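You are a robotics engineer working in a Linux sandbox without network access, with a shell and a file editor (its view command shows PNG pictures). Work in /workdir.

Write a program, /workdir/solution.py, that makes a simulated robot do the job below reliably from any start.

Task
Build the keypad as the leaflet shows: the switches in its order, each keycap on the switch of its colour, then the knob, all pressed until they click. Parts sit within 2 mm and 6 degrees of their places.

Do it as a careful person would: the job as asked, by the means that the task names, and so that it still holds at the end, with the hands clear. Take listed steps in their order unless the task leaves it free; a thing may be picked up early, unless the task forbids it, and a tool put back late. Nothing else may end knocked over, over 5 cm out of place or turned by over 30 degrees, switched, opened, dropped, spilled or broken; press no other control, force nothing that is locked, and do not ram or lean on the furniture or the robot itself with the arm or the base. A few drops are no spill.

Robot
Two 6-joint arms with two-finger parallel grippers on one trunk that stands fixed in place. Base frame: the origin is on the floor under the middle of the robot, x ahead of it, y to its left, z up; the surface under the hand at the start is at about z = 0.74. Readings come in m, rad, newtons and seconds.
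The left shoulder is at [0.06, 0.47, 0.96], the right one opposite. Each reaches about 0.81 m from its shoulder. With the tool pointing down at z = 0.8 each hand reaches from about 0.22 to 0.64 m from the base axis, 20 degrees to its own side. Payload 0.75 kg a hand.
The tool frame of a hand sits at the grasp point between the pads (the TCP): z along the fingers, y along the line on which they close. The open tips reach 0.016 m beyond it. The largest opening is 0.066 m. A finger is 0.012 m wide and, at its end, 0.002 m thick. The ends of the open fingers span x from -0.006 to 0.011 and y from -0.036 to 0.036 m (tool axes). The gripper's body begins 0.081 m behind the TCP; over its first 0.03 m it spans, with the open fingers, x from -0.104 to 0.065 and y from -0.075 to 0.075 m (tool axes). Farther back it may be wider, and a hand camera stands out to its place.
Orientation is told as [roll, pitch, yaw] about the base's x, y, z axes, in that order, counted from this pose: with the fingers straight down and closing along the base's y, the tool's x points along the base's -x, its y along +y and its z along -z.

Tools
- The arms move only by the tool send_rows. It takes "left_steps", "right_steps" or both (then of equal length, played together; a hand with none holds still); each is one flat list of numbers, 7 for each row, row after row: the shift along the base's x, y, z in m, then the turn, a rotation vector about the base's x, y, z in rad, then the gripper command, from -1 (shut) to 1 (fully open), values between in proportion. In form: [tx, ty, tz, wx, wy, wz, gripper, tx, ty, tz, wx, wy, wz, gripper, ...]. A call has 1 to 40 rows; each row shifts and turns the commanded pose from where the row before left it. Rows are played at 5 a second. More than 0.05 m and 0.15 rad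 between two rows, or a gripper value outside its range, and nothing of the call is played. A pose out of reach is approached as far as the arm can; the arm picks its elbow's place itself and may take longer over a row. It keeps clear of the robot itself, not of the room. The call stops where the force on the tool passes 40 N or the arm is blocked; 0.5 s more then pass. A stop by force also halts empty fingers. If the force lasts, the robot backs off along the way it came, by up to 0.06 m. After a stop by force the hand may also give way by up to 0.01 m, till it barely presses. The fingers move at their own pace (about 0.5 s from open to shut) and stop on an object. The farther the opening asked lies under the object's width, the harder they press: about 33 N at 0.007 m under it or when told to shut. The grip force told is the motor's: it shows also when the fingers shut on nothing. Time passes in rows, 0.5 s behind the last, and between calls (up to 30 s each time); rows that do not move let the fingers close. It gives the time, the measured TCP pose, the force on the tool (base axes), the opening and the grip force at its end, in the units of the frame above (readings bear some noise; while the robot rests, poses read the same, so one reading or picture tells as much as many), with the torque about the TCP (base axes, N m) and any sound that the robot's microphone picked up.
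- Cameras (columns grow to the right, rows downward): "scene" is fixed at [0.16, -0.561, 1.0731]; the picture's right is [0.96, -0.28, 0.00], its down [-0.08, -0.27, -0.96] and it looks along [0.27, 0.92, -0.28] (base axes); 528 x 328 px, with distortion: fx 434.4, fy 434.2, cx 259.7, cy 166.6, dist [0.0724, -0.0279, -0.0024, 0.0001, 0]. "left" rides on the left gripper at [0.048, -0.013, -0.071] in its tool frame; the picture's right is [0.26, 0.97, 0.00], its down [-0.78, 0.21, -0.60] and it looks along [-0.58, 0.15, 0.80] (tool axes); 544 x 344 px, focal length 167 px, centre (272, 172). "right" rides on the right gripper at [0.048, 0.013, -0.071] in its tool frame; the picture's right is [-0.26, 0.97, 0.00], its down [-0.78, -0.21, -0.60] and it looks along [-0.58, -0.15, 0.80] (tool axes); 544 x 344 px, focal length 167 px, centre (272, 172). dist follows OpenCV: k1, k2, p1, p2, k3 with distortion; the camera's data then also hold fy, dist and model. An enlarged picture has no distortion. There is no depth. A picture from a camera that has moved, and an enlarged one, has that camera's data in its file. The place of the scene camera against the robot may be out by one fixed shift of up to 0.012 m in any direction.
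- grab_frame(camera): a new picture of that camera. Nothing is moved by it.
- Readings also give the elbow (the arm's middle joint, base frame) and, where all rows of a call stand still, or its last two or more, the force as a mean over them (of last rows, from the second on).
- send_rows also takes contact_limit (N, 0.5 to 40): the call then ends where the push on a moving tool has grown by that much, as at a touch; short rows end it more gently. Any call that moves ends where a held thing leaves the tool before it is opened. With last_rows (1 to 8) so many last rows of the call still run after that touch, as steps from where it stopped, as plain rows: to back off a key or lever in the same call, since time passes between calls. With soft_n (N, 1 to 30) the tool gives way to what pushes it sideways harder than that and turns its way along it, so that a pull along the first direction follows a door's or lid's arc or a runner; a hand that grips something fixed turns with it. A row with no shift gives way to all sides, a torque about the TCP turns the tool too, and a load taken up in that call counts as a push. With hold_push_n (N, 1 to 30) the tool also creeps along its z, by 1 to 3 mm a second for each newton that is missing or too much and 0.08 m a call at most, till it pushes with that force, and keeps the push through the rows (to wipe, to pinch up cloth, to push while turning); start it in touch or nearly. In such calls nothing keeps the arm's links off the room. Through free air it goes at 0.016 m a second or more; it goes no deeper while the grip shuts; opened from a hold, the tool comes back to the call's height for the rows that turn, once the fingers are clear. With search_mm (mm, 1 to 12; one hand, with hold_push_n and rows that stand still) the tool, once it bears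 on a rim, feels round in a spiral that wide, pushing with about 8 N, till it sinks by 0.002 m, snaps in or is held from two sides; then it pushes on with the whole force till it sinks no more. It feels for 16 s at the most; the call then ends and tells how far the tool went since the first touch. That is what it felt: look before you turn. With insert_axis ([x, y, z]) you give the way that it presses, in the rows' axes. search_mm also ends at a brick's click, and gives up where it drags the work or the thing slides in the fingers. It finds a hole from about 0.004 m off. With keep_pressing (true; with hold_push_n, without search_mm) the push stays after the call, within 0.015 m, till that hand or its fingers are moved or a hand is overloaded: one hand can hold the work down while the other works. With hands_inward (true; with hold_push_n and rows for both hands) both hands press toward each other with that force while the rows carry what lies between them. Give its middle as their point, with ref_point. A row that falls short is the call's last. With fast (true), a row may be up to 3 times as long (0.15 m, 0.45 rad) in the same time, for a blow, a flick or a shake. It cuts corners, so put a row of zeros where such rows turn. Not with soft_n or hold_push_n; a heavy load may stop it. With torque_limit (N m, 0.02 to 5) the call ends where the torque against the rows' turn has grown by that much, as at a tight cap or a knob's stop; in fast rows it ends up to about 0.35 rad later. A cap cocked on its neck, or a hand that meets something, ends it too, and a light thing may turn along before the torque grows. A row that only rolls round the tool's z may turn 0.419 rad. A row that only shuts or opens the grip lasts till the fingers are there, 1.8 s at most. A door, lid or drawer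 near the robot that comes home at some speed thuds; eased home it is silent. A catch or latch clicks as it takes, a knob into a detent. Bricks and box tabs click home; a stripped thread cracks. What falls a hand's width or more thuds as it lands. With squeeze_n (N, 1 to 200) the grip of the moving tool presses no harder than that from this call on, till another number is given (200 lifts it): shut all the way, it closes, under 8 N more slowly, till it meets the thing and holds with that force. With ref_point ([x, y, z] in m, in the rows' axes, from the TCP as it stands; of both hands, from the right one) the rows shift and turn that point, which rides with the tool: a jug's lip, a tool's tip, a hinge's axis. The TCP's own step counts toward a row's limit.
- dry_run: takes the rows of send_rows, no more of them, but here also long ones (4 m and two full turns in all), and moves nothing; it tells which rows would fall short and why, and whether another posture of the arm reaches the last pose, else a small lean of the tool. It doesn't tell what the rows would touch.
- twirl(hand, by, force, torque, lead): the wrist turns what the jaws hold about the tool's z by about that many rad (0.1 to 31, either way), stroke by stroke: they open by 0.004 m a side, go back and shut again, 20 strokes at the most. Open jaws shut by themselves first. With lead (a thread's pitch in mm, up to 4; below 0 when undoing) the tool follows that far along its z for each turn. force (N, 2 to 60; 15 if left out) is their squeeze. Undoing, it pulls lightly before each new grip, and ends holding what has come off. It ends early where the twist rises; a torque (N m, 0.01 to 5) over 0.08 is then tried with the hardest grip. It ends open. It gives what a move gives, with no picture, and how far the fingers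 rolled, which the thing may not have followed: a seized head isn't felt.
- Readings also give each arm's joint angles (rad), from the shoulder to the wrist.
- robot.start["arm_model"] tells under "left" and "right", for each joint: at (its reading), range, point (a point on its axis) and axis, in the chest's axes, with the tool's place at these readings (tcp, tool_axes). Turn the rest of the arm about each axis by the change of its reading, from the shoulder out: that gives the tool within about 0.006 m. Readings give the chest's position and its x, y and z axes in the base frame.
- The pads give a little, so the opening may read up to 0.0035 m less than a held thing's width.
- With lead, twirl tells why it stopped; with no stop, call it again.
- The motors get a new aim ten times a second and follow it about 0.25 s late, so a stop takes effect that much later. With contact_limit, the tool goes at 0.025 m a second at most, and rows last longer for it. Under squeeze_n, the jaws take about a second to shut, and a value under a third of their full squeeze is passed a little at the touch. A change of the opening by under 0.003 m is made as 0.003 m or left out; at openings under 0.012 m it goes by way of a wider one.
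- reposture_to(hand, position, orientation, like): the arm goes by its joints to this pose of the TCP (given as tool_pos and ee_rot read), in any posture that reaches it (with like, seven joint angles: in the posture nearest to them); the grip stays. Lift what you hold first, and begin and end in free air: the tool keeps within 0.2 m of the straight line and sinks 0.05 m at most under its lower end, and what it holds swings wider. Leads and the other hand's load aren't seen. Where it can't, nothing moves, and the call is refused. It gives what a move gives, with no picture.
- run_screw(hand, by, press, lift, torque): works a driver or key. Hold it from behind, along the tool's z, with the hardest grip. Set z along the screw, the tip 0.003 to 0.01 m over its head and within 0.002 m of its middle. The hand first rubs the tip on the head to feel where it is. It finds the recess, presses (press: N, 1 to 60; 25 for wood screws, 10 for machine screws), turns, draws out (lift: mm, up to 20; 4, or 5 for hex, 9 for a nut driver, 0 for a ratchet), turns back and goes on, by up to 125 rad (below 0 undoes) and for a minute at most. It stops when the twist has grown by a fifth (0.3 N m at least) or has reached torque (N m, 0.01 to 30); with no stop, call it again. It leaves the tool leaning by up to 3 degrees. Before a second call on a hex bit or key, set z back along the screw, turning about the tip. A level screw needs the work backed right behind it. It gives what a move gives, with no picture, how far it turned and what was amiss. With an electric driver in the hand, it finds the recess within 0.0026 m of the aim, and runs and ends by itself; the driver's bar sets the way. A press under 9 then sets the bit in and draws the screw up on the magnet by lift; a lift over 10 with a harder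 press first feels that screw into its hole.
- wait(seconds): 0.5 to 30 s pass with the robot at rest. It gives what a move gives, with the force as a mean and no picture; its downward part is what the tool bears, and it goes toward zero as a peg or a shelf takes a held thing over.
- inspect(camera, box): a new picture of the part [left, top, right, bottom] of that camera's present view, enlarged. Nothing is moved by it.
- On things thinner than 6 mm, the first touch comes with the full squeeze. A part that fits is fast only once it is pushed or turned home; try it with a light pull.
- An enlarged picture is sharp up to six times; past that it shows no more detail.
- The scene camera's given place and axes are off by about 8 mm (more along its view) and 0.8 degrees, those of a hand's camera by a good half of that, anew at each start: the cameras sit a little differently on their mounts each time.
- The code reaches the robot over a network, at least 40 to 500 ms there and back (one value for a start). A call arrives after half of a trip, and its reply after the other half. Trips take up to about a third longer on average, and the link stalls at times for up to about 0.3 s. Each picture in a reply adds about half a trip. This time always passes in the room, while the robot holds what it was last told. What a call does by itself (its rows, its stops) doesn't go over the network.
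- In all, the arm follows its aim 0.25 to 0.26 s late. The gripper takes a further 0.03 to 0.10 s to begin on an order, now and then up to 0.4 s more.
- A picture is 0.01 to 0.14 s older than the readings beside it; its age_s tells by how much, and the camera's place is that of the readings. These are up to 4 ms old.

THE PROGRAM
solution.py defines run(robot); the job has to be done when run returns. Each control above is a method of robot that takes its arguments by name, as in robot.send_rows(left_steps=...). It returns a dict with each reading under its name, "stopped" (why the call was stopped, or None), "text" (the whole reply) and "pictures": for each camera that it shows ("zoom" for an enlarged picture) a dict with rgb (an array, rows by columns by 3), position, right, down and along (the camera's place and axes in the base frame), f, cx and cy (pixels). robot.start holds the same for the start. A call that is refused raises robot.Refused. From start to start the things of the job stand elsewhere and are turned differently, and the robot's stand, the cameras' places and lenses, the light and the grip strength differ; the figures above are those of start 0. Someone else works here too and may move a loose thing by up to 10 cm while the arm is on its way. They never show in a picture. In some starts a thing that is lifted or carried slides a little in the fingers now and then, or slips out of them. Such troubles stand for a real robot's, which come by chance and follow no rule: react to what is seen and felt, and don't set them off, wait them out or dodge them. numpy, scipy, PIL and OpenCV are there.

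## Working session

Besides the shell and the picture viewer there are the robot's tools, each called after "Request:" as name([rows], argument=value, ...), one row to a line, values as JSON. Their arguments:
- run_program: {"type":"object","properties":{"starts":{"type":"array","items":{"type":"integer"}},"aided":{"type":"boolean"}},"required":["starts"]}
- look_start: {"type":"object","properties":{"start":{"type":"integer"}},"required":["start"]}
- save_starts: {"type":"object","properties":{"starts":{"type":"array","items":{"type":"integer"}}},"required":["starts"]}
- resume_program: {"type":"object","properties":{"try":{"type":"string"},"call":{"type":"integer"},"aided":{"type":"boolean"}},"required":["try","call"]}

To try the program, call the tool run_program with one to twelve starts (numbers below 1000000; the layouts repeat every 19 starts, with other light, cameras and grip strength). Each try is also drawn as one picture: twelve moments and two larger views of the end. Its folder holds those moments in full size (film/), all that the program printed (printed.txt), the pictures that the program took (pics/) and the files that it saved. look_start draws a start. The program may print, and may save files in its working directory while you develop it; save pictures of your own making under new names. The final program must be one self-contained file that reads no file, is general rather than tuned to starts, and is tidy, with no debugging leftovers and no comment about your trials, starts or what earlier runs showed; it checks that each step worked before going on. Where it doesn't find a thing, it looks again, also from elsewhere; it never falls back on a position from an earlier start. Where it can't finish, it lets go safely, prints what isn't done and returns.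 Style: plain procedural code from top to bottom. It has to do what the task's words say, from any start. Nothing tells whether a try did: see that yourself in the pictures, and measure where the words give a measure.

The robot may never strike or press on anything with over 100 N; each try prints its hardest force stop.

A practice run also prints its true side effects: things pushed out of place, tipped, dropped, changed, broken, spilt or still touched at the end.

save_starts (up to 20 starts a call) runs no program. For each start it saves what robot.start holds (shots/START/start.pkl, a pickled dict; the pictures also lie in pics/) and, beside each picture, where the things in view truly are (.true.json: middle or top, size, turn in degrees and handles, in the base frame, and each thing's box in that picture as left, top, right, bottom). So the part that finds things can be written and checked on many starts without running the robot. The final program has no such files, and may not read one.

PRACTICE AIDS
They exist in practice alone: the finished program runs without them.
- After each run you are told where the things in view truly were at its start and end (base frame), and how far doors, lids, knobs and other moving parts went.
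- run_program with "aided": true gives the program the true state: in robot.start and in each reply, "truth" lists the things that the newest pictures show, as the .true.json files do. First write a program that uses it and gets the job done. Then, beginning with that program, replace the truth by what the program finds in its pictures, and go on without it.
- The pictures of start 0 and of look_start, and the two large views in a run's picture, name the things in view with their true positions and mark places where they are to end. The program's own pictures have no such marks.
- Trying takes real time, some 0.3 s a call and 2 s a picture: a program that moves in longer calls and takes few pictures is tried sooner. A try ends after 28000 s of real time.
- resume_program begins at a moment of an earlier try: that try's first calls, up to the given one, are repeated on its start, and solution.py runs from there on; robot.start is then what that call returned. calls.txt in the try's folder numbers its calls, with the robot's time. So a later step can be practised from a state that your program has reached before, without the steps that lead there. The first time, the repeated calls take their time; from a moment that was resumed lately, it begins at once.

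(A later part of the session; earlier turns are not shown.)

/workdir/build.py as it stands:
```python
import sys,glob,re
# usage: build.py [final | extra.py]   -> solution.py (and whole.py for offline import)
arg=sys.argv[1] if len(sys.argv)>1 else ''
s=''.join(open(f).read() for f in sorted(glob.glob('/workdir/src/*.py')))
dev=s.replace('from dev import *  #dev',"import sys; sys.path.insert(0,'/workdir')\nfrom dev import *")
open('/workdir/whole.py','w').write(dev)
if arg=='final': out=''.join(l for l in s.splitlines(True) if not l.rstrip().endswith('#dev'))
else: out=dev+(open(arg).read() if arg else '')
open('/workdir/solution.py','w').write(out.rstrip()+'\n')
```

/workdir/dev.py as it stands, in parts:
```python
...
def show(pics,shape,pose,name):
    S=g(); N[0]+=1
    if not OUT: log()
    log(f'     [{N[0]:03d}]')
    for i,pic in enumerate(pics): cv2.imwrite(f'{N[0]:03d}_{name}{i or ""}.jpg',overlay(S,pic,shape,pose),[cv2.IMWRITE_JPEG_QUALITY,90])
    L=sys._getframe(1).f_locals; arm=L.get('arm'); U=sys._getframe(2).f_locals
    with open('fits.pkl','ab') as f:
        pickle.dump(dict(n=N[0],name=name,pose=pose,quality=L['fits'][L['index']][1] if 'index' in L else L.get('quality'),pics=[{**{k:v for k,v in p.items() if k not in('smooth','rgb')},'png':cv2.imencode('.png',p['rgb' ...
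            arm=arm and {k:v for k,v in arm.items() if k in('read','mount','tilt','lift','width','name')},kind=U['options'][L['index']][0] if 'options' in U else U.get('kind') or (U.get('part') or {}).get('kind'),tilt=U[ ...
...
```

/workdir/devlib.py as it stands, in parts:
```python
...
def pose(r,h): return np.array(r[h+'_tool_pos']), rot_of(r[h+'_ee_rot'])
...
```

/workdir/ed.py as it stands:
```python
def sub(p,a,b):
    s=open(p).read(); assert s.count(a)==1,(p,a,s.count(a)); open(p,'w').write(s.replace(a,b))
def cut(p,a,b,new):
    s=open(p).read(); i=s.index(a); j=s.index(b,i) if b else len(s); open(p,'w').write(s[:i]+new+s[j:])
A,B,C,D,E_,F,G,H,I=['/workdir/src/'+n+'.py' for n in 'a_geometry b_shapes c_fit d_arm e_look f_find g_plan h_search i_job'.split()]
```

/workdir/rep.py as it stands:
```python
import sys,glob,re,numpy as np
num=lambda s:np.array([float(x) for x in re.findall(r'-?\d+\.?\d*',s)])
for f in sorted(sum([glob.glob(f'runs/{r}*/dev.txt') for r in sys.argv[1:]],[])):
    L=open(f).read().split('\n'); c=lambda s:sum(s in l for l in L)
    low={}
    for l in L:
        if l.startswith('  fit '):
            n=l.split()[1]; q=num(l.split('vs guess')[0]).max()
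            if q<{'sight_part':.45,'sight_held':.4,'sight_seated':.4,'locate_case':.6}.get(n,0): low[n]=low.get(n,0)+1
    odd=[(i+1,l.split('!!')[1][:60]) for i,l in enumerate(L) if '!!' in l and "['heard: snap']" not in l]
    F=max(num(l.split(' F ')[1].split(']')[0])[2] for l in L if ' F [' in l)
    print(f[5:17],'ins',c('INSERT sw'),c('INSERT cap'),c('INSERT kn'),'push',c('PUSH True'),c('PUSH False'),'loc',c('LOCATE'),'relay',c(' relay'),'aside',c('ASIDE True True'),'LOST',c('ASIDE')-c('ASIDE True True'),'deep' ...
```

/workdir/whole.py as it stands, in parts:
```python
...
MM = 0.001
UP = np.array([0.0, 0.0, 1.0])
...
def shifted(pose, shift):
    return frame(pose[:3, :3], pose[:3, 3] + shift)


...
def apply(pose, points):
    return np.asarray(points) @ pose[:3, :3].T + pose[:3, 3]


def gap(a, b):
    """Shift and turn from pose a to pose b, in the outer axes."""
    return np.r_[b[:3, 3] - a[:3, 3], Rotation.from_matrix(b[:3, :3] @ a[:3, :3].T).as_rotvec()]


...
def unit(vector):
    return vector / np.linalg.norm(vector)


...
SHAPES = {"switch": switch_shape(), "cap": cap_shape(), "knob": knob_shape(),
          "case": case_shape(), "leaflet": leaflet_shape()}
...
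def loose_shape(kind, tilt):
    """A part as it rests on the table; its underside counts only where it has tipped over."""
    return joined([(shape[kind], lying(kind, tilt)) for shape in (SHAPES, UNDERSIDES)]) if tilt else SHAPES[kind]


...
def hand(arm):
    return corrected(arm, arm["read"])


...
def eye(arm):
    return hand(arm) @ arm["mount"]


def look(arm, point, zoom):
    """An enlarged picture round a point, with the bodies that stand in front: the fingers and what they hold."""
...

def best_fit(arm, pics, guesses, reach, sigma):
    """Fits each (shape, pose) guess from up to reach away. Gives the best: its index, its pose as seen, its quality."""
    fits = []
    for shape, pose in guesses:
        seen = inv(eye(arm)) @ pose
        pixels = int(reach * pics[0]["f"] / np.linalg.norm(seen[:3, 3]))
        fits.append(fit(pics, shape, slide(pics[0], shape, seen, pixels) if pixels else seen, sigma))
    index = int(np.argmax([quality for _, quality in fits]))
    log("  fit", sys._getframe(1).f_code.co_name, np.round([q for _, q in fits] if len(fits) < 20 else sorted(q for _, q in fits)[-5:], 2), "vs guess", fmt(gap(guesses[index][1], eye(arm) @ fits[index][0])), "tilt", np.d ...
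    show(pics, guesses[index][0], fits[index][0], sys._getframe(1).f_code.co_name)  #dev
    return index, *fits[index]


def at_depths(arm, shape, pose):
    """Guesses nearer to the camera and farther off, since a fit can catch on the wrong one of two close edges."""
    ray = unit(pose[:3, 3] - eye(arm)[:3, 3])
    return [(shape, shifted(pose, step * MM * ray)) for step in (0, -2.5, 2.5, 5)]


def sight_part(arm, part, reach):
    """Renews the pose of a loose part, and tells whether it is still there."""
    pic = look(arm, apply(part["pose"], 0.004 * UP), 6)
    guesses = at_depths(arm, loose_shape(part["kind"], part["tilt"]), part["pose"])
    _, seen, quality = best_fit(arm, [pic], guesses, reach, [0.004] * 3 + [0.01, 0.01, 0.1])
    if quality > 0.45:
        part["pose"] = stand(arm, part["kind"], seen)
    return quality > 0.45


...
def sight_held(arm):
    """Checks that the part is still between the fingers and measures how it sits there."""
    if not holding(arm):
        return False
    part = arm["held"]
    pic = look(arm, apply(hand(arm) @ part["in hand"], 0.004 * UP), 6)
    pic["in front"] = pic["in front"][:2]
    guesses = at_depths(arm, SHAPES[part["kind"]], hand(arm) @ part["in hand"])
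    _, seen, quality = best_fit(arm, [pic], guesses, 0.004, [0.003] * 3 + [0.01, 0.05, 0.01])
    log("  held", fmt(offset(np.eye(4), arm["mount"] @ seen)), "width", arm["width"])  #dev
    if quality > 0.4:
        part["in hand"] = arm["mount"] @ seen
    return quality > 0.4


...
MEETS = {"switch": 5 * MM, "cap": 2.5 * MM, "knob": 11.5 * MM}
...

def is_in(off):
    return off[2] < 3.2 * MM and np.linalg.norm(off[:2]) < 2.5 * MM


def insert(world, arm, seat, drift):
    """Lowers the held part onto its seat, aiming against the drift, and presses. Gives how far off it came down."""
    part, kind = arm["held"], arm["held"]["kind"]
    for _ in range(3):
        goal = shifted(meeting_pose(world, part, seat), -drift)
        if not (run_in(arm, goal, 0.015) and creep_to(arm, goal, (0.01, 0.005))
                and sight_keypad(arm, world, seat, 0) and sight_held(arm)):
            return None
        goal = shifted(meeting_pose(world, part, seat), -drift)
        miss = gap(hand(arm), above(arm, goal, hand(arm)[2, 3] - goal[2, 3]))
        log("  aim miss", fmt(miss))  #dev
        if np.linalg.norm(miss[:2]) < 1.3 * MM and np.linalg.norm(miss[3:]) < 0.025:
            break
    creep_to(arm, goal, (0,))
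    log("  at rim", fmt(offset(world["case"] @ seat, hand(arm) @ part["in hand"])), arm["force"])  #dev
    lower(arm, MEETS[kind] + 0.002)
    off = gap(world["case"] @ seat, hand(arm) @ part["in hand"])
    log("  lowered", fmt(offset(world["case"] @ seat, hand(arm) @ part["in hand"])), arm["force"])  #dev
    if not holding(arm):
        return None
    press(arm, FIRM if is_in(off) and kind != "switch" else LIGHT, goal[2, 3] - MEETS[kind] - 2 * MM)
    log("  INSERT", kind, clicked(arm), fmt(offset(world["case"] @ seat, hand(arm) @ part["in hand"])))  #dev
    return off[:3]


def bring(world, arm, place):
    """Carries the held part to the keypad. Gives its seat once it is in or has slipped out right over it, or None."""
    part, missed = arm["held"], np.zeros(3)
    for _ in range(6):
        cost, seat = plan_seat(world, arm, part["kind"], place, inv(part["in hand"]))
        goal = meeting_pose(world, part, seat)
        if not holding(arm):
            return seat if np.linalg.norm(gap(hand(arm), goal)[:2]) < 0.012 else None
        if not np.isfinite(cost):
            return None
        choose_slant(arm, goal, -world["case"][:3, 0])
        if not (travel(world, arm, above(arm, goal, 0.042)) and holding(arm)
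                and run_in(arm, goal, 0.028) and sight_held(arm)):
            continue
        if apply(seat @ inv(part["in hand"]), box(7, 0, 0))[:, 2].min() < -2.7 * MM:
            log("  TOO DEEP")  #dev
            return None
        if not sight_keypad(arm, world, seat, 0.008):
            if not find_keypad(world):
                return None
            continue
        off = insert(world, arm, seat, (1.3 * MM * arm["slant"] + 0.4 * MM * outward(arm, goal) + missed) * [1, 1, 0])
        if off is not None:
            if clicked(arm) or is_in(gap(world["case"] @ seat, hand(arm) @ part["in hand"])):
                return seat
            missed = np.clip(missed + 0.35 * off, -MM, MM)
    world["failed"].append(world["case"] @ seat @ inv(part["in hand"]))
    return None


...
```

```bash
cd /workdir && python3 - <<'E'
from ed import *
sub(E_,'def best_fit(arm, pics, guesses, reach, sigma):','def best_fit(arm, pics, guesses, reach, sigma, nearness=0):')
sub(E_,'np.argmax([quality for _, quality in fits]))','np.argmax([quality - nearness * np.linalg.norm(seen[:3, 3]) for seen, quality in fits]))')
cut(E_,'def at_depths(','def sight_part','''def fit_part(arm, pic, shape, pose, reach, sigma):
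    """Fits from several depths, for a fit can catch on inner edges; of two that match alike, the nearer is right."""
    ray = unit(pose[:3, 3] - eye(arm)[:3, 3])
    guesses = [(shape, shifted(pose, step * MM * ray)) for step in (0, -2.5, 2.5, 5)]
    return best_fit(arm, [pic], guesses, reach, sigma, 0.01 / MM)[1:]


''')
sub(E_,'''    guesses = at_depths(arm, loose_shape(part["kind"], part["tilt"]), part["pose"])
    _, seen, quality = best_fit(arm, [pic], guesses, reach, [0.004] * 3 + [0.01, 0.01, 0.1])
''','''    shape = loose_shape(part["kind"], part["tilt"])
    seen, quality = fit_part(arm, pic, shape, part["pose"], reach, [0.004] * 3 + [0.01, 0.01, 0.1])
''')
sub(E_,'''    part = arm["held"]
    pic = look(arm, apply(hand(arm) @ part["in hand"], 0.004 * UP), 6)
    pic["in front"] = pic["in front"][:2]
    guesses = at_depths(arm, SHAPES[part["kind"]], hand(arm) @ part["in hand"])
    _, seen, quality = best_fit(arm, [pic], guesses, 0.004, [0.003] * 3 + [0.01, 0.05, 0.01])
''','''    part, sigma = arm["held"], [0.003] * 3 + [0.01, 0.05, 0.01]
    pic = look(arm, apply(hand(arm) @ part["in hand"], 0.004 * UP), 6)
    pic["in front"] = pic["in front"][:2]
    seen, quality = fit_part(arm, pic, SHAPES[part["kind"]], hand(arm) @ part["in hand"], 0.004, sigma)
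''')
s=open(E_).read().replace('sys._getframe(1).f_code.co_name','sys._getframe(2 if nearness else 1).f_code.co_name'); open(E_,'w').write(s)
sub('dev.py',"U=sys._getframe(2).f_locals","U=sys._getframe(3 if L.get('nearness') else 2).f_locals")
sub(I,'''def is_in(off):
    return off[2] < 3.2 * MM and np.linalg.norm(off[:2]) < 2.5 * MM''','''def is_in(kind, off):
    """Whether a part that is this far off its seat has got past the rim."""
    return off[2] < min(MEETS[kind], 3.2 * MM) and np.linalg.norm(off[:2]) < 2.5 * MM''')
sub(I,'FIRM if is_in(off) and','FIRM if is_in(kind, off) and')
sub(I,'or is_in(gap(world','or is_in(part["kind"], gap(world')
E
python3 build.py; awk 'length>120 && !/#dev/' src/*.py; python3 -c "import whole"; rm -rf tmp/src_047; cp -r src tmp/src_047; grep -c "" whole.py
```

```text
1453
```

Request:
run_program(starts=[324,325,328,330,331,332,334,336,338,340,341,346])

```text
start 324: the program ran to its end; ended at 892 s after 595 calls; force stops 0; side effects: none; picture: runs/047_start324/film.png
truly, at the start (base frame, m): keypad case middle [0.478, 0.172, 0.756], turned 177.0 degrees; green key switch middle [0.421, 0.045, 0.748], turned -179.0 degrees; green keycap middle [0.363, 0.046, 0.746], turned -147.0 degrees; red key switch middle [0.393, 0.107, 0.748], turned 50.0 degrees; red keycap middle [0.369, 0.249, 0.746], turned 123.0 degrees; white key switch middle [0.406, -0.126, 0.748], turned 168.0 degrees; white keycap middle [0.438, -0.002, 0.746], turned -63.0 degrees; blue key switch middle [0.292, 0.03, 0.748], turned -98.0 degrees; blue keycap middle [0.33, 0.145, 0.746], turned -49.0 degrees; yellow key switch middle [0.402, -0.015, 0.748], turned 177.0 degrees; yellow keycap middle [0.531, 0.024, 0.746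], turned -180.0 degrees; keypad knob middle [0.418, 0.349, 0.748], turned -135.0 degrees
truly, at the end (base frame, m): keypad case middle [0.478, 0.172, 0.756], turned 176.0 degrees; green key switch middle [0.532, 0.167, 0.762], turned 86.0 degrees; green keycap middle [0.532, 0.167, 0.772], turned 86.0 degrees; red key switch middle [0.513, 0.168, 0.762], turned -94.0 degrees; red keycap middle [0.513, 0.168, 0.772], turned -3.0 degrees; white key switch middle [0.494, 0.169, 0.762], turned 176.0 degrees; white keycap middle [0.494, 0.169, 0.772], turned -1.0 degrees; blue keycap middle [0.475, 0.17, 0.772], turned -4.0 degrees; yellow key switch middle [0.456, 0.172, 0.762], turned 177.0 degrees; yellow keycap middle [0.456, 0.172, 0.772], turned -94.0 degrees; keypad knob middle [0.422, 0.174, 0.769], turned -153.0 degrees; speaker volume knob middle [0.625, -0.495, 0.91], turned to 0.0 degrees (shut 0.0, open 270.0)
truly, parts that move: speaker volume knob turns from 0 (shut) to 270 (open) degrees: 0 at the start, 0 to 0 on the way, 0 at the end
The keypad is built.

start 325: the program ran to its end; ended at 904 s after 649 calls; force stops 0; side effects: none; picture: runs/047_start325/film.png
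truly, at the start (base frame, m): keypad case middle [0.545, 0.136, 0.756], turned -94.0 degrees; green key switch middle [0.654, 0.187, 0.748], turned -97.0 degrees; green keycap middle [0.454, 0.09, 0.746], turned 120.0 degrees; red key switch middle [0.398, 0.046, 0.748], turned -35.0 degrees; red keycap middle [0.513, 0.25, 0.746], turned -10.0 degrees; white key switch middle [0.554, -0.105, 0.748], turned -66.0 degrees; white keycap middle [0.655, 0.262, 0.746], turned -2.0 degrees; blue key switch middle [0.439, -0.017, 0.748], turned -29.0 degrees; blue keycap middle [0.494, 0.341, 0.746], turned 59.0 degrees; yellow key switch middle [0.365, -0.096, 0.748], turned -5.0 degrees; yellow keycap middle [0.58, -0.009, 0.746], turned 76.0 degrees; keypad knob middle [0.411, 0.305, 0.748], turned 140.0 degrees
truly, at the end (base frame, m): keypad case middle [0.545, 0.135, 0.756], turned -93.0 degrees; green keycap middle [0.55, 0.19, 0.772], turned -94.0 degrees; red key switch middle [0.549, 0.171, 0.762], turned 87.0 degrees; red keycap middle [0.549, 0.171, 0.772], turned 87.0 degrees; white key switch middle [0.548, 0.152, 0.762], turned 87.0 degrees; white keycap middle [0.548, 0.152, 0.772], turned -94.0 degrees; blue key switch middle [0.548, 0.132, 0.762], turned -93.0 degrees; blue keycap middle [0.548, 0.132, 0.772], turned 176.0 degrees; yellow key switch middle [0.546, 0.113, 0.762], turned 86.0 degrees; yellow keycap middle [0.546, 0.113, 0.772], turned -94.0 degrees; keypad knob middle [0.544, 0.079, 0.769], turned -71.0 degrees
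The keypad is built.

start 328: the program ran to its end; ended at 1015 s after 651 calls; force stops 0; side effects: none; picture: runs/047_start328/film.png
truly, at the start (base frame, m): keypad case middle [0.45, 0.027, 0.756], turned -167.0 degrees; green key switch middle [0.403, 0.313, 0.748], turned 174.0 degrees; green keycap middle [0.541, -0.073, 0.746], turned 164.0 degrees; red key switch middle [0.422, 0.127, 0.748], turned -14.0 degrees; red keycap middle [0.506, 0.242, 0.746], turned -4.0 degrees; white key switch middle [0.336, -0.004, 0.748], turned -128.0 degrees; white keycap middle [0.503, 0.109, 0.746], turned -77.0 degrees; blue key switch middle [0.321, -0.068, 0.748], turned -126.0 degrees; blue keycap middle [0.475, 0.153, 0.746], turned 140.0 degrees; yellow key switch middle [0.479, -0.052, 0.748], turned 97.0 degrees; yellow keycap middle [0.621, 0.019, 0.746], turned 165.0 degrees; keypad knob middle [0.447, 0.22, 0.748], turned -92.0 degrees
truly, at the end (base frame, m): keypad case middle [0.429, 0.033, 0.756], turned -169.0 degrees; green key switch middle [0.483, 0.042, 0.762], turned 12.0 degrees; green keycap middle [0.483, 0.042, 0.772], turned 104.0 degrees; red key switch middle [0.465, 0.039, 0.762], turned -169.0 degrees; red keycap middle [0.465, 0.039, 0.772], turned -168.0 degrees; white key switch middle [0.446, 0.035, 0.762], turned -169.0 degrees; white keycap middle [0.446, 0.035, 0.772], turned -168.0 degrees; blue keycap middle [0.427, 0.031, 0.772], turned 12.0 degrees; yellow key switch middle [0.409, 0.027, 0.762], turned -169.0 degrees; yellow keycap middle [0.409, 0.027, 0.772], turned 102.0 degrees; keypad knob middle [0.375, 0.02, 0.769], turned -104.0 degrees
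The keypad is built.

start 330: the program ran to its end; ended at 875 s after 596 calls; force stops 0; side effects: none; picture: runs/047_start330/film.png
truly, at the start (base frame, m): keypad case middle [0.456, 0.06, 0.756], turned -113.0 degrees; green key switch middle [0.279, 0.039, 0.748], turned 92.0 degrees; green keycap middle [0.357, 0.047, 0.746], turned 91.0 degrees; red key switch middle [0.311, -0.005, 0.748], turned -169.0 degrees; red keycap middle [0.434, 0.342, 0.746], turned 66.0 degrees; white key switch middle [0.476, -0.054, 0.748], turned -9.0 degrees; white keycap middle [0.532, 0.194, 0.746], turned -55.0 degrees; blue key switch middle [0.457, -0.133, 0.748], turned -166.0 degrees; blue keycap middle [0.423, 0.21, 0.746], turned 158.0 degrees; yellow key switch middle [0.346, 0.135, 0.748], turned -56.0 degrees; yellow keycap middle [0.296, 0.173, 0.746], turned 92.0 degrees; keypad knob middle [0.344, 0.175, 0.748], turned 94.0 degrees; keypad leaflet middle [0.715, 0.12, 0.873], turned -81.0 degrees
truly, at the end (base frame, m): keypad case middle [0.453, 0.062, 0.756], turned -114.0 degrees; green keycap middle [0.478, 0.112, 0.772], turned 65.0 degrees; red keycap middle [0.47, 0.094, 0.772], turned -24.0 degrees; white key switch middle [0.462, 0.077, 0.762], turned -24.0 degrees; white keycap middle [0.462, 0.077, 0.772], turned 155.0 degrees; blue keycap middle [0.454, 0.059, 0.772], turned -114.0 degrees; yellow key switch middle [0.447, 0.042, 0.762], turned 66.0 degrees; yellow keycap middle [0.447, 0.042, 0.772], turned 66.0 degrees; keypad knob middle [0.433, 0.01, 0.769], turned -58.0 degrees; speaker volume knob middle [0.625, -0.495, 0.91], turned to 0.0 degrees (shut 0.0, open 270.0)
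truly, parts that move: speaker volume knob turns from 0 (shut) to 270 (open) degrees: 0 at the start, 0 to 0 on the way, 0 at the end
The keypad is built.

start 331: the program ran to its end; ended at 932 s after 650 calls; force stops 0; side effects: none; picture: runs/047_start331/film.png
truly, at the start (base frame, m): keypad case middle [0.338, 0.14, 0.756], turned 163.0 degrees; green key switch middle [0.424, -0.047, 0.748], turned 71.0 degrees; green keycap middle [0.313, 0.361, 0.746], turned -75.0 degrees; red key switch middle [0.552, 0.072, 0.748], turned -33.0 degrees; red keycap middle [0.462, 0.101, 0.746], turned -62.0 degrees; white key switch middle [0.373, 0.298, 0.748], turned 102.0 degrees; white keycap middle [0.299, 0.054, 0.746], turned -71.0 degrees; blue key switch middle [0.396, 0.06, 0.748], turned 54.0 degrees; blue keycap middle [0.466, 0.165, 0.746], turned -71.0 degrees; yellow key switch middle [0.473, -0.114, 0.748], turned -82.0 degrees; yellow keycap middle [0.349, 0.066, 0.746], turned -105.0 degrees; keypad knob middle [0.28, 0.238, 0.748], turned 38.0 degrees; keypad leaflet middle [0.711, 0.13, 0.873], turned -99.0 degrees
truly, at the end (base frame, m): keypad case middle [0.337, 0.139, 0.756], turned 163.0 degrees; green key switch middle [0.389, 0.121, 0.762], turned 163.0 degrees; green keycap middle [0.389, 0.121, 0.772], turned -107.0 degrees; red key switch middle [0.371, 0.126, 0.762], turned -16.0 degrees; red keycap middle [0.371, 0.126, 0.772], turned -16.0 degrees; white key switch middle [0.352, 0.132, 0.762], turned 73.0 degrees; white keycap middle [0.352, 0.132, 0.772], turned -17.0 degrees; blue key switch middle [0.334, 0.137, 0.762], turned 73.0 degrees; blue keycap middle [0.334, 0.137, 0.772], turned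 -17.0 degrees; yellow key switch middle [0.316, 0.143, 0.762], turned -17.0 degrees; yellow keycap middle [0.316, 0.143, 0.772], turned -108.0 degrees; keypad knob middle [0.283, 0.153, 0.769], turned 24.0 degrees; speaker volume knob middle [0.625, -0.495, 0.91], turned to 0.0 degrees (shut 0.0, open 270.0)
truly, parts that move: speaker volume knob turns from 0 (shut) to 270 (open) degrees: 0 at the start, 0 to 0 on the way, 0 at the end
The keypad is built.

start 332: the program ran to its end; ended at 650 s after 559 calls; force stops 0; side effects: none; picture: runs/047_start332/film.png
truly, at the start (base frame, m): keypad case middle [0.455, 0.181, 0.756], turned -175.0 degrees; green key switch middle [0.526, 0.017, 0.748], turned 88.0 degrees; green keycap middle [0.408, -0.009, 0.746], turned -136.0 degrees; red key switch middle [0.415, -0.103, 0.748], turned 157.0 degrees; red keycap middle [0.437, 0.06, 0.746], turned -150.0 degrees; white key switch middle [0.331, -0.052, 0.748], turned -33.0 degrees; white keycap middle [0.306, 0.308, 0.746], turned 123.0 degrees; blue key switch middle [0.383, 0.257, 0.748], turned -145.0 degrees; blue keycap middle [0.341, 0.141, 0.746], turned -66.0 degrees; yellow key switch middle [0.372, 0.039, 0.748], turned 157.0 degrees; yellow keycap middle [0.523, 0.273, 0.746], turned -76.0 degrees; keypad knob middle [0.344, 0.353, 0.748], turned -40.0 degrees; keypad leaflet middle [0.701, 0.194, 0.873], turned -96.0 degrees
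truly, at the end (base frame, m): keypad case middle [0.453, 0.18, 0.756], turned -175.0 degrees; green key switch middle [0.508, 0.183, 0.762], turned 5.0 degrees; green keycap middle [0.508, 0.183, 0.772], turned -85.0 degrees; red keycap middle [0.489, 0.181, 0.772], turned -86.0 degrees; white keycap middle [0.47, 0.18, 0.772], turned -175.0 degrees; blue key switch middle [0.451, 0.178, 0.762], turned -86.0 degrees; blue keycap middle [0.451, 0.178, 0.772], turned 5.0 degrees; yellow key switch middle [0.432, 0.177, 0.762], turned -175.0 degrees; yellow keycap middle [0.432, 0.177, 0.772], turned -85.0 degrees; keypad knob middle [0.397, 0.174, 0.769], turned -74.0 degrees; speaker volume knob middle [0.625, -0.495, 0.91], turned to 0.0 degrees (shut 0.0, open 270.0)
truly, parts that move: speaker volume knob turns from 0 (shut) to 270 (open) degrees: 0 at the start, 0 to 0 on the way, 0 at the end
The keypad is built.

start 334: the program ran to its end; ended at 842 s after 656 calls; force stops 0; side effects: none; picture: runs/047_start334/film.png
truly, at the start (base frame, m): keypad case middle [0.537, 0.193, 0.756], turned -78.0 degrees; green key switch middle [0.425, 0.253, 0.748], turned 83.0 degrees; green keycap middle [0.317, 0.224, 0.746], turned 59.0 degrees; red key switch middle [0.576, -0.051, 0.748], turned 2.0 degrees; red keycap middle [0.393, 0.434, 0.746], turned 22.0 degrees; white key switch middle [0.37, 0.154, 0.748], turned 57.0 degrees; white keycap middle [0.47, 0.22, 0.746], turned -90.0 degrees; blue key switch middle [0.518, 0.331, 0.748], turned 96.0 degrees; blue keycap middle [0.445, 0.151, 0.746], turned -123.0 degrees; yellow key switch middle [0.42, 0.047, 0.748], turned -37.0 degrees; yellow keycap middle [0.556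, -0.01, 0.746], turned 121.0 degrees; keypad knob middle [0.562, 0.387, 0.748], turned 153.0 degrees
truly, at the end (base frame, m): keypad case middle [0.535, 0.193, 0.756], turned -78.0 degrees; green key switch middle [0.525, 0.248, 0.762], turned 12.0 degrees; green keycap middle [0.525, 0.248, 0.772], turned 12.0 degrees; red keycap middle [0.529, 0.229, 0.772], turned -78.0 degrees; white key switch middle [0.533, 0.21, 0.762], turned 13.0 degrees; white keycap middle [0.533, 0.21, 0.772], turned -167.0 degrees; blue key switch middle [0.538, 0.192, 0.762], turned 12.0 degrees; blue keycap middle [0.538, 0.192, 0.772], turned -168.0 degrees; yellow key switch middle [0.542, 0.173, 0.762], turned 102.0 degrees; yellow keycap middle [0.542, 0.173, 0.772], turned -168.0 degrees; keypad knob middle [0.549, 0.139, 0.769], turned 69.0 degrees
The keypad is built.

start 336: the program ran to its end; ended at 733 s after 592 calls; force stops 0; side effects: none; picture: runs/047_start336/film.png
truly, at the start (base frame, m): keypad case middle [0.402, -0.124, 0.756], turned 28.0 degrees; green key switch middle [0.326, -0.261, 0.748], turned -65.0 degrees; green keycap middle [0.316, -0.023, 0.746], turned -103.0 degrees; red key switch middle [0.425, -0.209, 0.748], turned -169.0 degrees; red keycap middle [0.384, 0.018, 0.746], turned -12.0 degrees; white key switch middle [0.507, -0.01, 0.748], turned 51.0 degrees; white keycap middle [0.242, -0.065, 0.746], turned 139.0 degrees; blue key switch middle [0.212, -0.274, 0.748], turned -153.0 degrees; blue keycap middle [0.255, -0.167, 0.746], turned -95.0 degrees; yellow key switch middle [0.287, -0.325, 0.748], turned -47.0 degrees; yellow keycap middle [0.548, -0.193, 0.746], turned 136.0 degrees; keypad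 knob middle [0.303, -0.078, 0.748], turned -7.0 degrees; keypad leaflet middle [0.601, -0.354, 0.873], turned -139.0 degrees
truly, at the end (base frame, m): keypad case middle [0.4, -0.127, 0.756], turned 29.0 degrees; green key switch middle [0.351, -0.152, 0.762], turned -61.0 degrees; green keycap middle [0.351, -0.152, 0.772], turned -151.0 degrees; red key switch middle [0.368, -0.142, 0.762], turned -151.0 degrees; red keycap middle [0.368, -0.142, 0.772], turned 118.0 degrees; white key switch middle [0.385, -0.133, 0.762], turned 119.0 degrees; white keycap middle [0.385, -0.133, 0.772], turned -152.0 degrees; blue keycap middle [0.401, -0.124, 0.772], turned -61.0 degrees; yellow key switch middle [0.418, -0.115, 0.762], turned -61.0 degrees; yellow keycap middle [0.418, -0.115, 0.772], turned -151.0 degrees; keypad knob middle [0.448, -0.098, 0.769], turned -11.0 degrees; keypad leaflet middle [0.601, -0.354, 0.873], turned -139.0 degrees
The keypad is built.

start 338: the program ran to its end; ended at 808 s after 654 calls; force stops 0; side effects: none; picture: runs/047_start338/film.png
truly, at the start (base frame, m): keypad case middle [0.434, 0.066, 0.756], turned -90.0 degrees; green key switch middle [0.491, 0.237, 0.748], turned 75.0 degrees; green keycap middle [0.525, -0.003, 0.746], turned 130.0 degrees; red key switch middle [0.313, 0.073, 0.748], turned -21.0 degrees; red keycap middle [0.36, 0.17, 0.746], turned -50.0 degrees; white key switch middle [0.363, 0.08, 0.748], turned 130.0 degrees; white keycap middle [0.294, -0.066, 0.746], turned -100.0 degrees; blue key switch middle [0.287, -0.026, 0.748], turned 34.0 degrees; blue keycap middle [0.366, 0.126, 0.746], turned -113.0 degrees; yellow key switch middle [0.514, 0.141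, 0.748], turned -61.0 degrees; yellow keycap middle [0.417, 0.191, 0.746], turned 119.0 degrees; keypad knob middle [0.512, 0.087, 0.748], turned -55.0 degrees; keypad leaflet middle [0.691, 0.177, 0.873], turned -88.0 degrees
truly, at the end (base frame, m): keypad case middle [0.432, 0.068, 0.756], turned -89.0 degrees; green key switch middle [0.433, 0.123, 0.762], turned 1.0 degrees; green keycap middle [0.433, 0.123, 0.772], turned -179.0 degrees; red keycap middle [0.434, 0.104, 0.772], turned -88.0 degrees; white key switch middle [0.434, 0.085, 0.762], turned -179.0 degrees; white keycap middle [0.434, 0.085, 0.772], turned -89.0 degrees; blue keycap middle [0.434, 0.066, 0.772], turned -179.0 degrees; yellow keycap middle [0.435, 0.047, 0.772], turned 90.0 degrees; keypad knob middle [0.436, 0.012, 0.769], turned -71.0 degrees; speaker volume knob middle [0.625, -0.495, 0.91], turned to 0.0 degrees (shut 0.0, open 270.0)
truly, parts that move: speaker volume knob turns from 0 (shut) to 270 (open) degrees: 0 at the start, 0 to 0 on the way, 0 at the end
The keypad is built.

start 340: the program ran to its end; ended at 917 s after 620 calls; force stops 0; side effects: none; picture: runs/047_start340/film.png
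truly, at the start (base frame, m): keypad case middle [0.432, -0.124, 0.756], turned -122.0 degrees; green key switch middle [0.487, 0.044, 0.748], turned -120.0 degrees; green keycap middle [0.473, -0.245, 0.746], turned -96.0 degrees; red key switch middle [0.607, -0.182, 0.748], turned -146.0 degrees; red keycap middle [0.272, -0.166, 0.746], turned 26.0 degrees; white key switch middle [0.364, -0.22, 0.748], turned 13.0 degrees; white keycap middle [0.348, -0.011, 0.746], turned 104.0 degrees; blue key switch middle [0.297, -0.134, 0.748], turned -170.0 degrees; blue keycap middle [0.503, -0.212, 0.746], turned 131.0 degrees; yellow key switch middle [0.412, 0.034, 0.748], turned 9.0 degrees; yellow keycap middle [0.488, -0.014, 0.746], turned 48.0 degrees; keypad knob middle [0.586, -0.016, 0.748], turned -121.0 degrees; keypad leaflet middle [0.683, -0.294, 0.873], turned -132.0 degrees
truly, at the end (base frame, m): keypad case middle [0.43, -0.126, 0.756], turned -122.0 degrees; green key switch middle [0.461, -0.08, 0.762], turned -122.0 degrees; green keycap middle [0.461, -0.08, 0.772], turned -122.0 degrees; red keycap middle [0.451, -0.096, 0.772], turned 58.0 degrees; white key switch middle [0.441, -0.112, 0.762], turned 58.0 degrees; white keycap middle [0.441, -0.112, 0.772], turned 148.0 degrees; blue key switch middle [0.431, -0.128, 0.762], turned -122.0 degrees; blue keycap middle [0.431, -0.128, 0.772], turned 148.0 degrees; yellow key switch middle [0.421, -0.145, 0.762], turned -122.0 degrees; yellow keycap middle [0.421, -0.145, 0.772], turned 58.0 degrees; keypad knob middle [0.402, -0.174, 0.769], turned -66.0 degrees
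The keypad is built.

start 341: the program ran to its end; ended at 834 s after 624 calls; force stops 0; side effects: none; picture: runs/047_start341/film.png
truly, at the start (base frame, m): keypad case middle [0.481, 0.105, 0.756], turned -179.0 degrees; green key switch middle [0.442, 0.175, 0.748], turned 104.0 degrees; green keycap middle [0.555, 0.237, 0.746], turned -25.0 degrees; red key switch middle [0.377, 0.008, 0.748], turned 44.0 degrees; red keycap middle [0.421, 0.376, 0.746], turned -161.0 degrees; white key switch middle [0.342, -0.049, 0.748], turned 90.0 degrees; white keycap middle [0.479, 0.21, 0.746], turned 99.0 degrees; blue key switch middle [0.444, 0.298, 0.748], turned 130.0 degrees; blue keycap middle [0.38, 0.317, 0.746], turned 110.0 degrees; yellow key switch middle [0.515, 0.166, 0.748], turned -157.0 degrees; yellow keycap middle [0.416, -0.029, 0.746], turned -100.0 degrees; keypad knob middle [0.371, 0.099, 0.748], turned -64.0 degrees; keypad leaflet middle [0.754, 0.166, 0.873], turned -84.0 degrees
truly, at the end (base frame, m): keypad case middle [0.48, 0.105, 0.756], turned -179.0 degrees; green key switch middle [0.535, 0.105, 0.762], turned 1.0 degrees; green keycap middle [0.535, 0.105, 0.772], turned 2.0 degrees; red key switch middle [0.516, 0.104, 0.762], turned 91.0 degrees; red keycap middle [0.516, 0.104, 0.772], turned 92.0 degrees; white keycap middle [0.497, 0.104, 0.772], turned 92.0 degrees; blue key switch middle [0.478, 0.103, 0.762], turned -178.0 degrees; blue keycap middle [0.478, 0.103, 0.772], turned -179.0 degrees; yellow key switch middle [0.459, 0.103, 0.762], turned -89.0 degrees; yellow keycap middle [0.459, 0.103, 0.772], turned 3.0 degrees; keypad knob middle [0.424, 0.102, 0.769], turned -72.0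 degrees
truly, parts that move: speaker volume knob turns from 0 (shut) to 270 (open) degrees: 0 at the start, 0 to 0 on the way, 0 at the end
The keypad is built.

start 346: the program ran to its end; ended at 800 s after 577 calls; force stops 0; side effects: none; picture: runs/047_start346/film.png
truly, at the start (base frame, m): keypad case middle [0.237, 0.037, 0.756], turned 87.0 degrees; green key switch middle [0.23, -0.077, 0.748], turned -166.0 degrees; green keycap middle [0.449, 0.266, 0.746], turned 75.0 degrees; red key switch middle [0.398, 0.185, 0.748], turned -36.0 degrees; red keycap middle [0.318, 0.156, 0.746], turned -53.0 degrees; white key switch middle [0.336, 0.053, 0.748], turned -85.0 degrees; white keycap middle [0.288, 0.369, 0.746], turned 161.0 degrees; blue key switch middle [0.332, 0.214, 0.748], turned 105.0 degrees; blue keycap middle [0.264, 0.313, 0.746], turned -103.0 degrees; yellow key switch middle [0.456, 0.093, 0.748], turned 72.0 degrees; yellow keycap middle [0.348, 0.108, 0.746], turned -47.0 degrees; keypad knob middle [0.32, 0.012, 0.748], turned 66.0 degrees; keypad leaflet middle [0.622, 0.106, 0.873], turned -102.0 degrees
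truly, at the end (base frame, m): keypad case middle [0.277, 0.05, 0.756], turned 86.0 degrees; green keycap middle [0.271, -0.004, 0.772], turned 86.0 degrees; red key switch middle [0.273, 0.015, 0.762], turned -94.0 degrees; red keycap middle [0.273, 0.015, 0.772], turned -94.0 degrees; white key switch middle [0.274, 0.034, 0.762], turned -94.0 degrees; white keycap middle [0.274, 0.034, 0.772], turned 176.0 degrees; blue key switch middle [0.275, 0.053, 0.762], turned 86.0 degrees; blue keycap middle [0.275, 0.053, 0.772], turned 176.0 degrees; yellow key switch middle [0.276, 0.072, 0.762], turned 176.0 degrees; yellow keycap middle [0.276, 0.072, 0.772], turned -93.0 degrees; keypad knob middle [0.279, 0.106, 0.769], turned 61.0 degrees; speaker volume knob middle [0.525, -0.495, 0.91], turned to 0.0 degrees (shut 0.0, open 270.0); black speaker middle [0.522, -0.545, 0.825], turned -93.0 degrees
truly, parts that move: speaker volume knob turns from 0 (shut) to 270 (open) degrees: 0 at the start, 0 to 0 on the way, 0 at the end
The keypad is built.
```

```bash
cd /workdir && python3 rep.py 047 | tail -80; wc -l src/*
```

```text
047_start324 ins 5 5 1 push 4 0 loc 13 relay 2 aside 2 LOST 0 deep 0 no 0 case 1 shift 0 Fmax 35.8 {}
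047_start325 ins 5 5 1 push 2 0 loc 16 relay 4 aside 5 LOST 0 deep 0 no 0 case 1 shift 0 Fmax 25.3 {} (588, " ['heard: pop']")
047_start328 ins 5 5 1 push 2 0 loc 15 relay 3 aside 4 LOST 0 deep 0 no 0 case 2 shift 1 Fmax 26.6 {}
047_start330 ins 5 5 2 push 2 0 loc 13 relay 2 aside 2 LOST 0 deep 0 no 0 case 1 shift 0 Fmax 25.6 {}
047_start331 ins 6 5 1 push 2 0 loc 14 relay 2 aside 2 LOST 0 deep 0 no 0 case 1 shift 0 Fmax 23.5 {'sight_part': 1}
047_start332 ins 5 5 1 push 1 0 loc 14 relay 2 aside 2 LOST 0 deep 0 no 0 case 1 shift 0 Fmax 31.1 {'sight_part': 1}
047_start334 ins 7 5 1 push 3 0 loc 16 relay 4 aside 2 LOST 0 deep 0 no 0 case 1 shift 0 Fmax 25.4 {'sight_part': 1}
047_start336 ins 5 5 1 push 2 0 loc 14 relay 2 aside 2 LOST 0 deep 0 no 0 case 2 shift 0 Fmax 25.5 {'sight_part': 1}
047_start338 ins 6 5 1 push 6 0 loc 13 relay 1 aside 1 LOST 0 deep 0 no 0 case 1 shift 0 Fmax 38.7 {'sight_part': 1}
047_start340 ins 5 5 1 push 2 0 loc 15 relay 4 aside 3 LOST 0 deep 0 no 0 case 1 shift 0 Fmax 26.8 {'sight_part': 1}
047_start341 ins 6 5 1 push 5 0 loc 12 relay 0 aside 0 LOST 0 deep 0 no 0 case 1 shift 0 Fmax 27.6 {'sight_part': 1}
047_start346 ins 7 5 1 push 4 0 loc 11 relay 0 aside 0 LOST 0 deep 0 no 0 case 2 shift 1 Fmax 30.5 {}
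   82 src/a_geometry.py
  144 src/b_shapes.py
  115 src/c_fit.py
  208 src/d_arm.py
  117 src/e_look.py
  107 src/f_find.py
  232 src/g_plan.py
  190 src/h_search.py
  257 src/i_job.py
 1452 total
```

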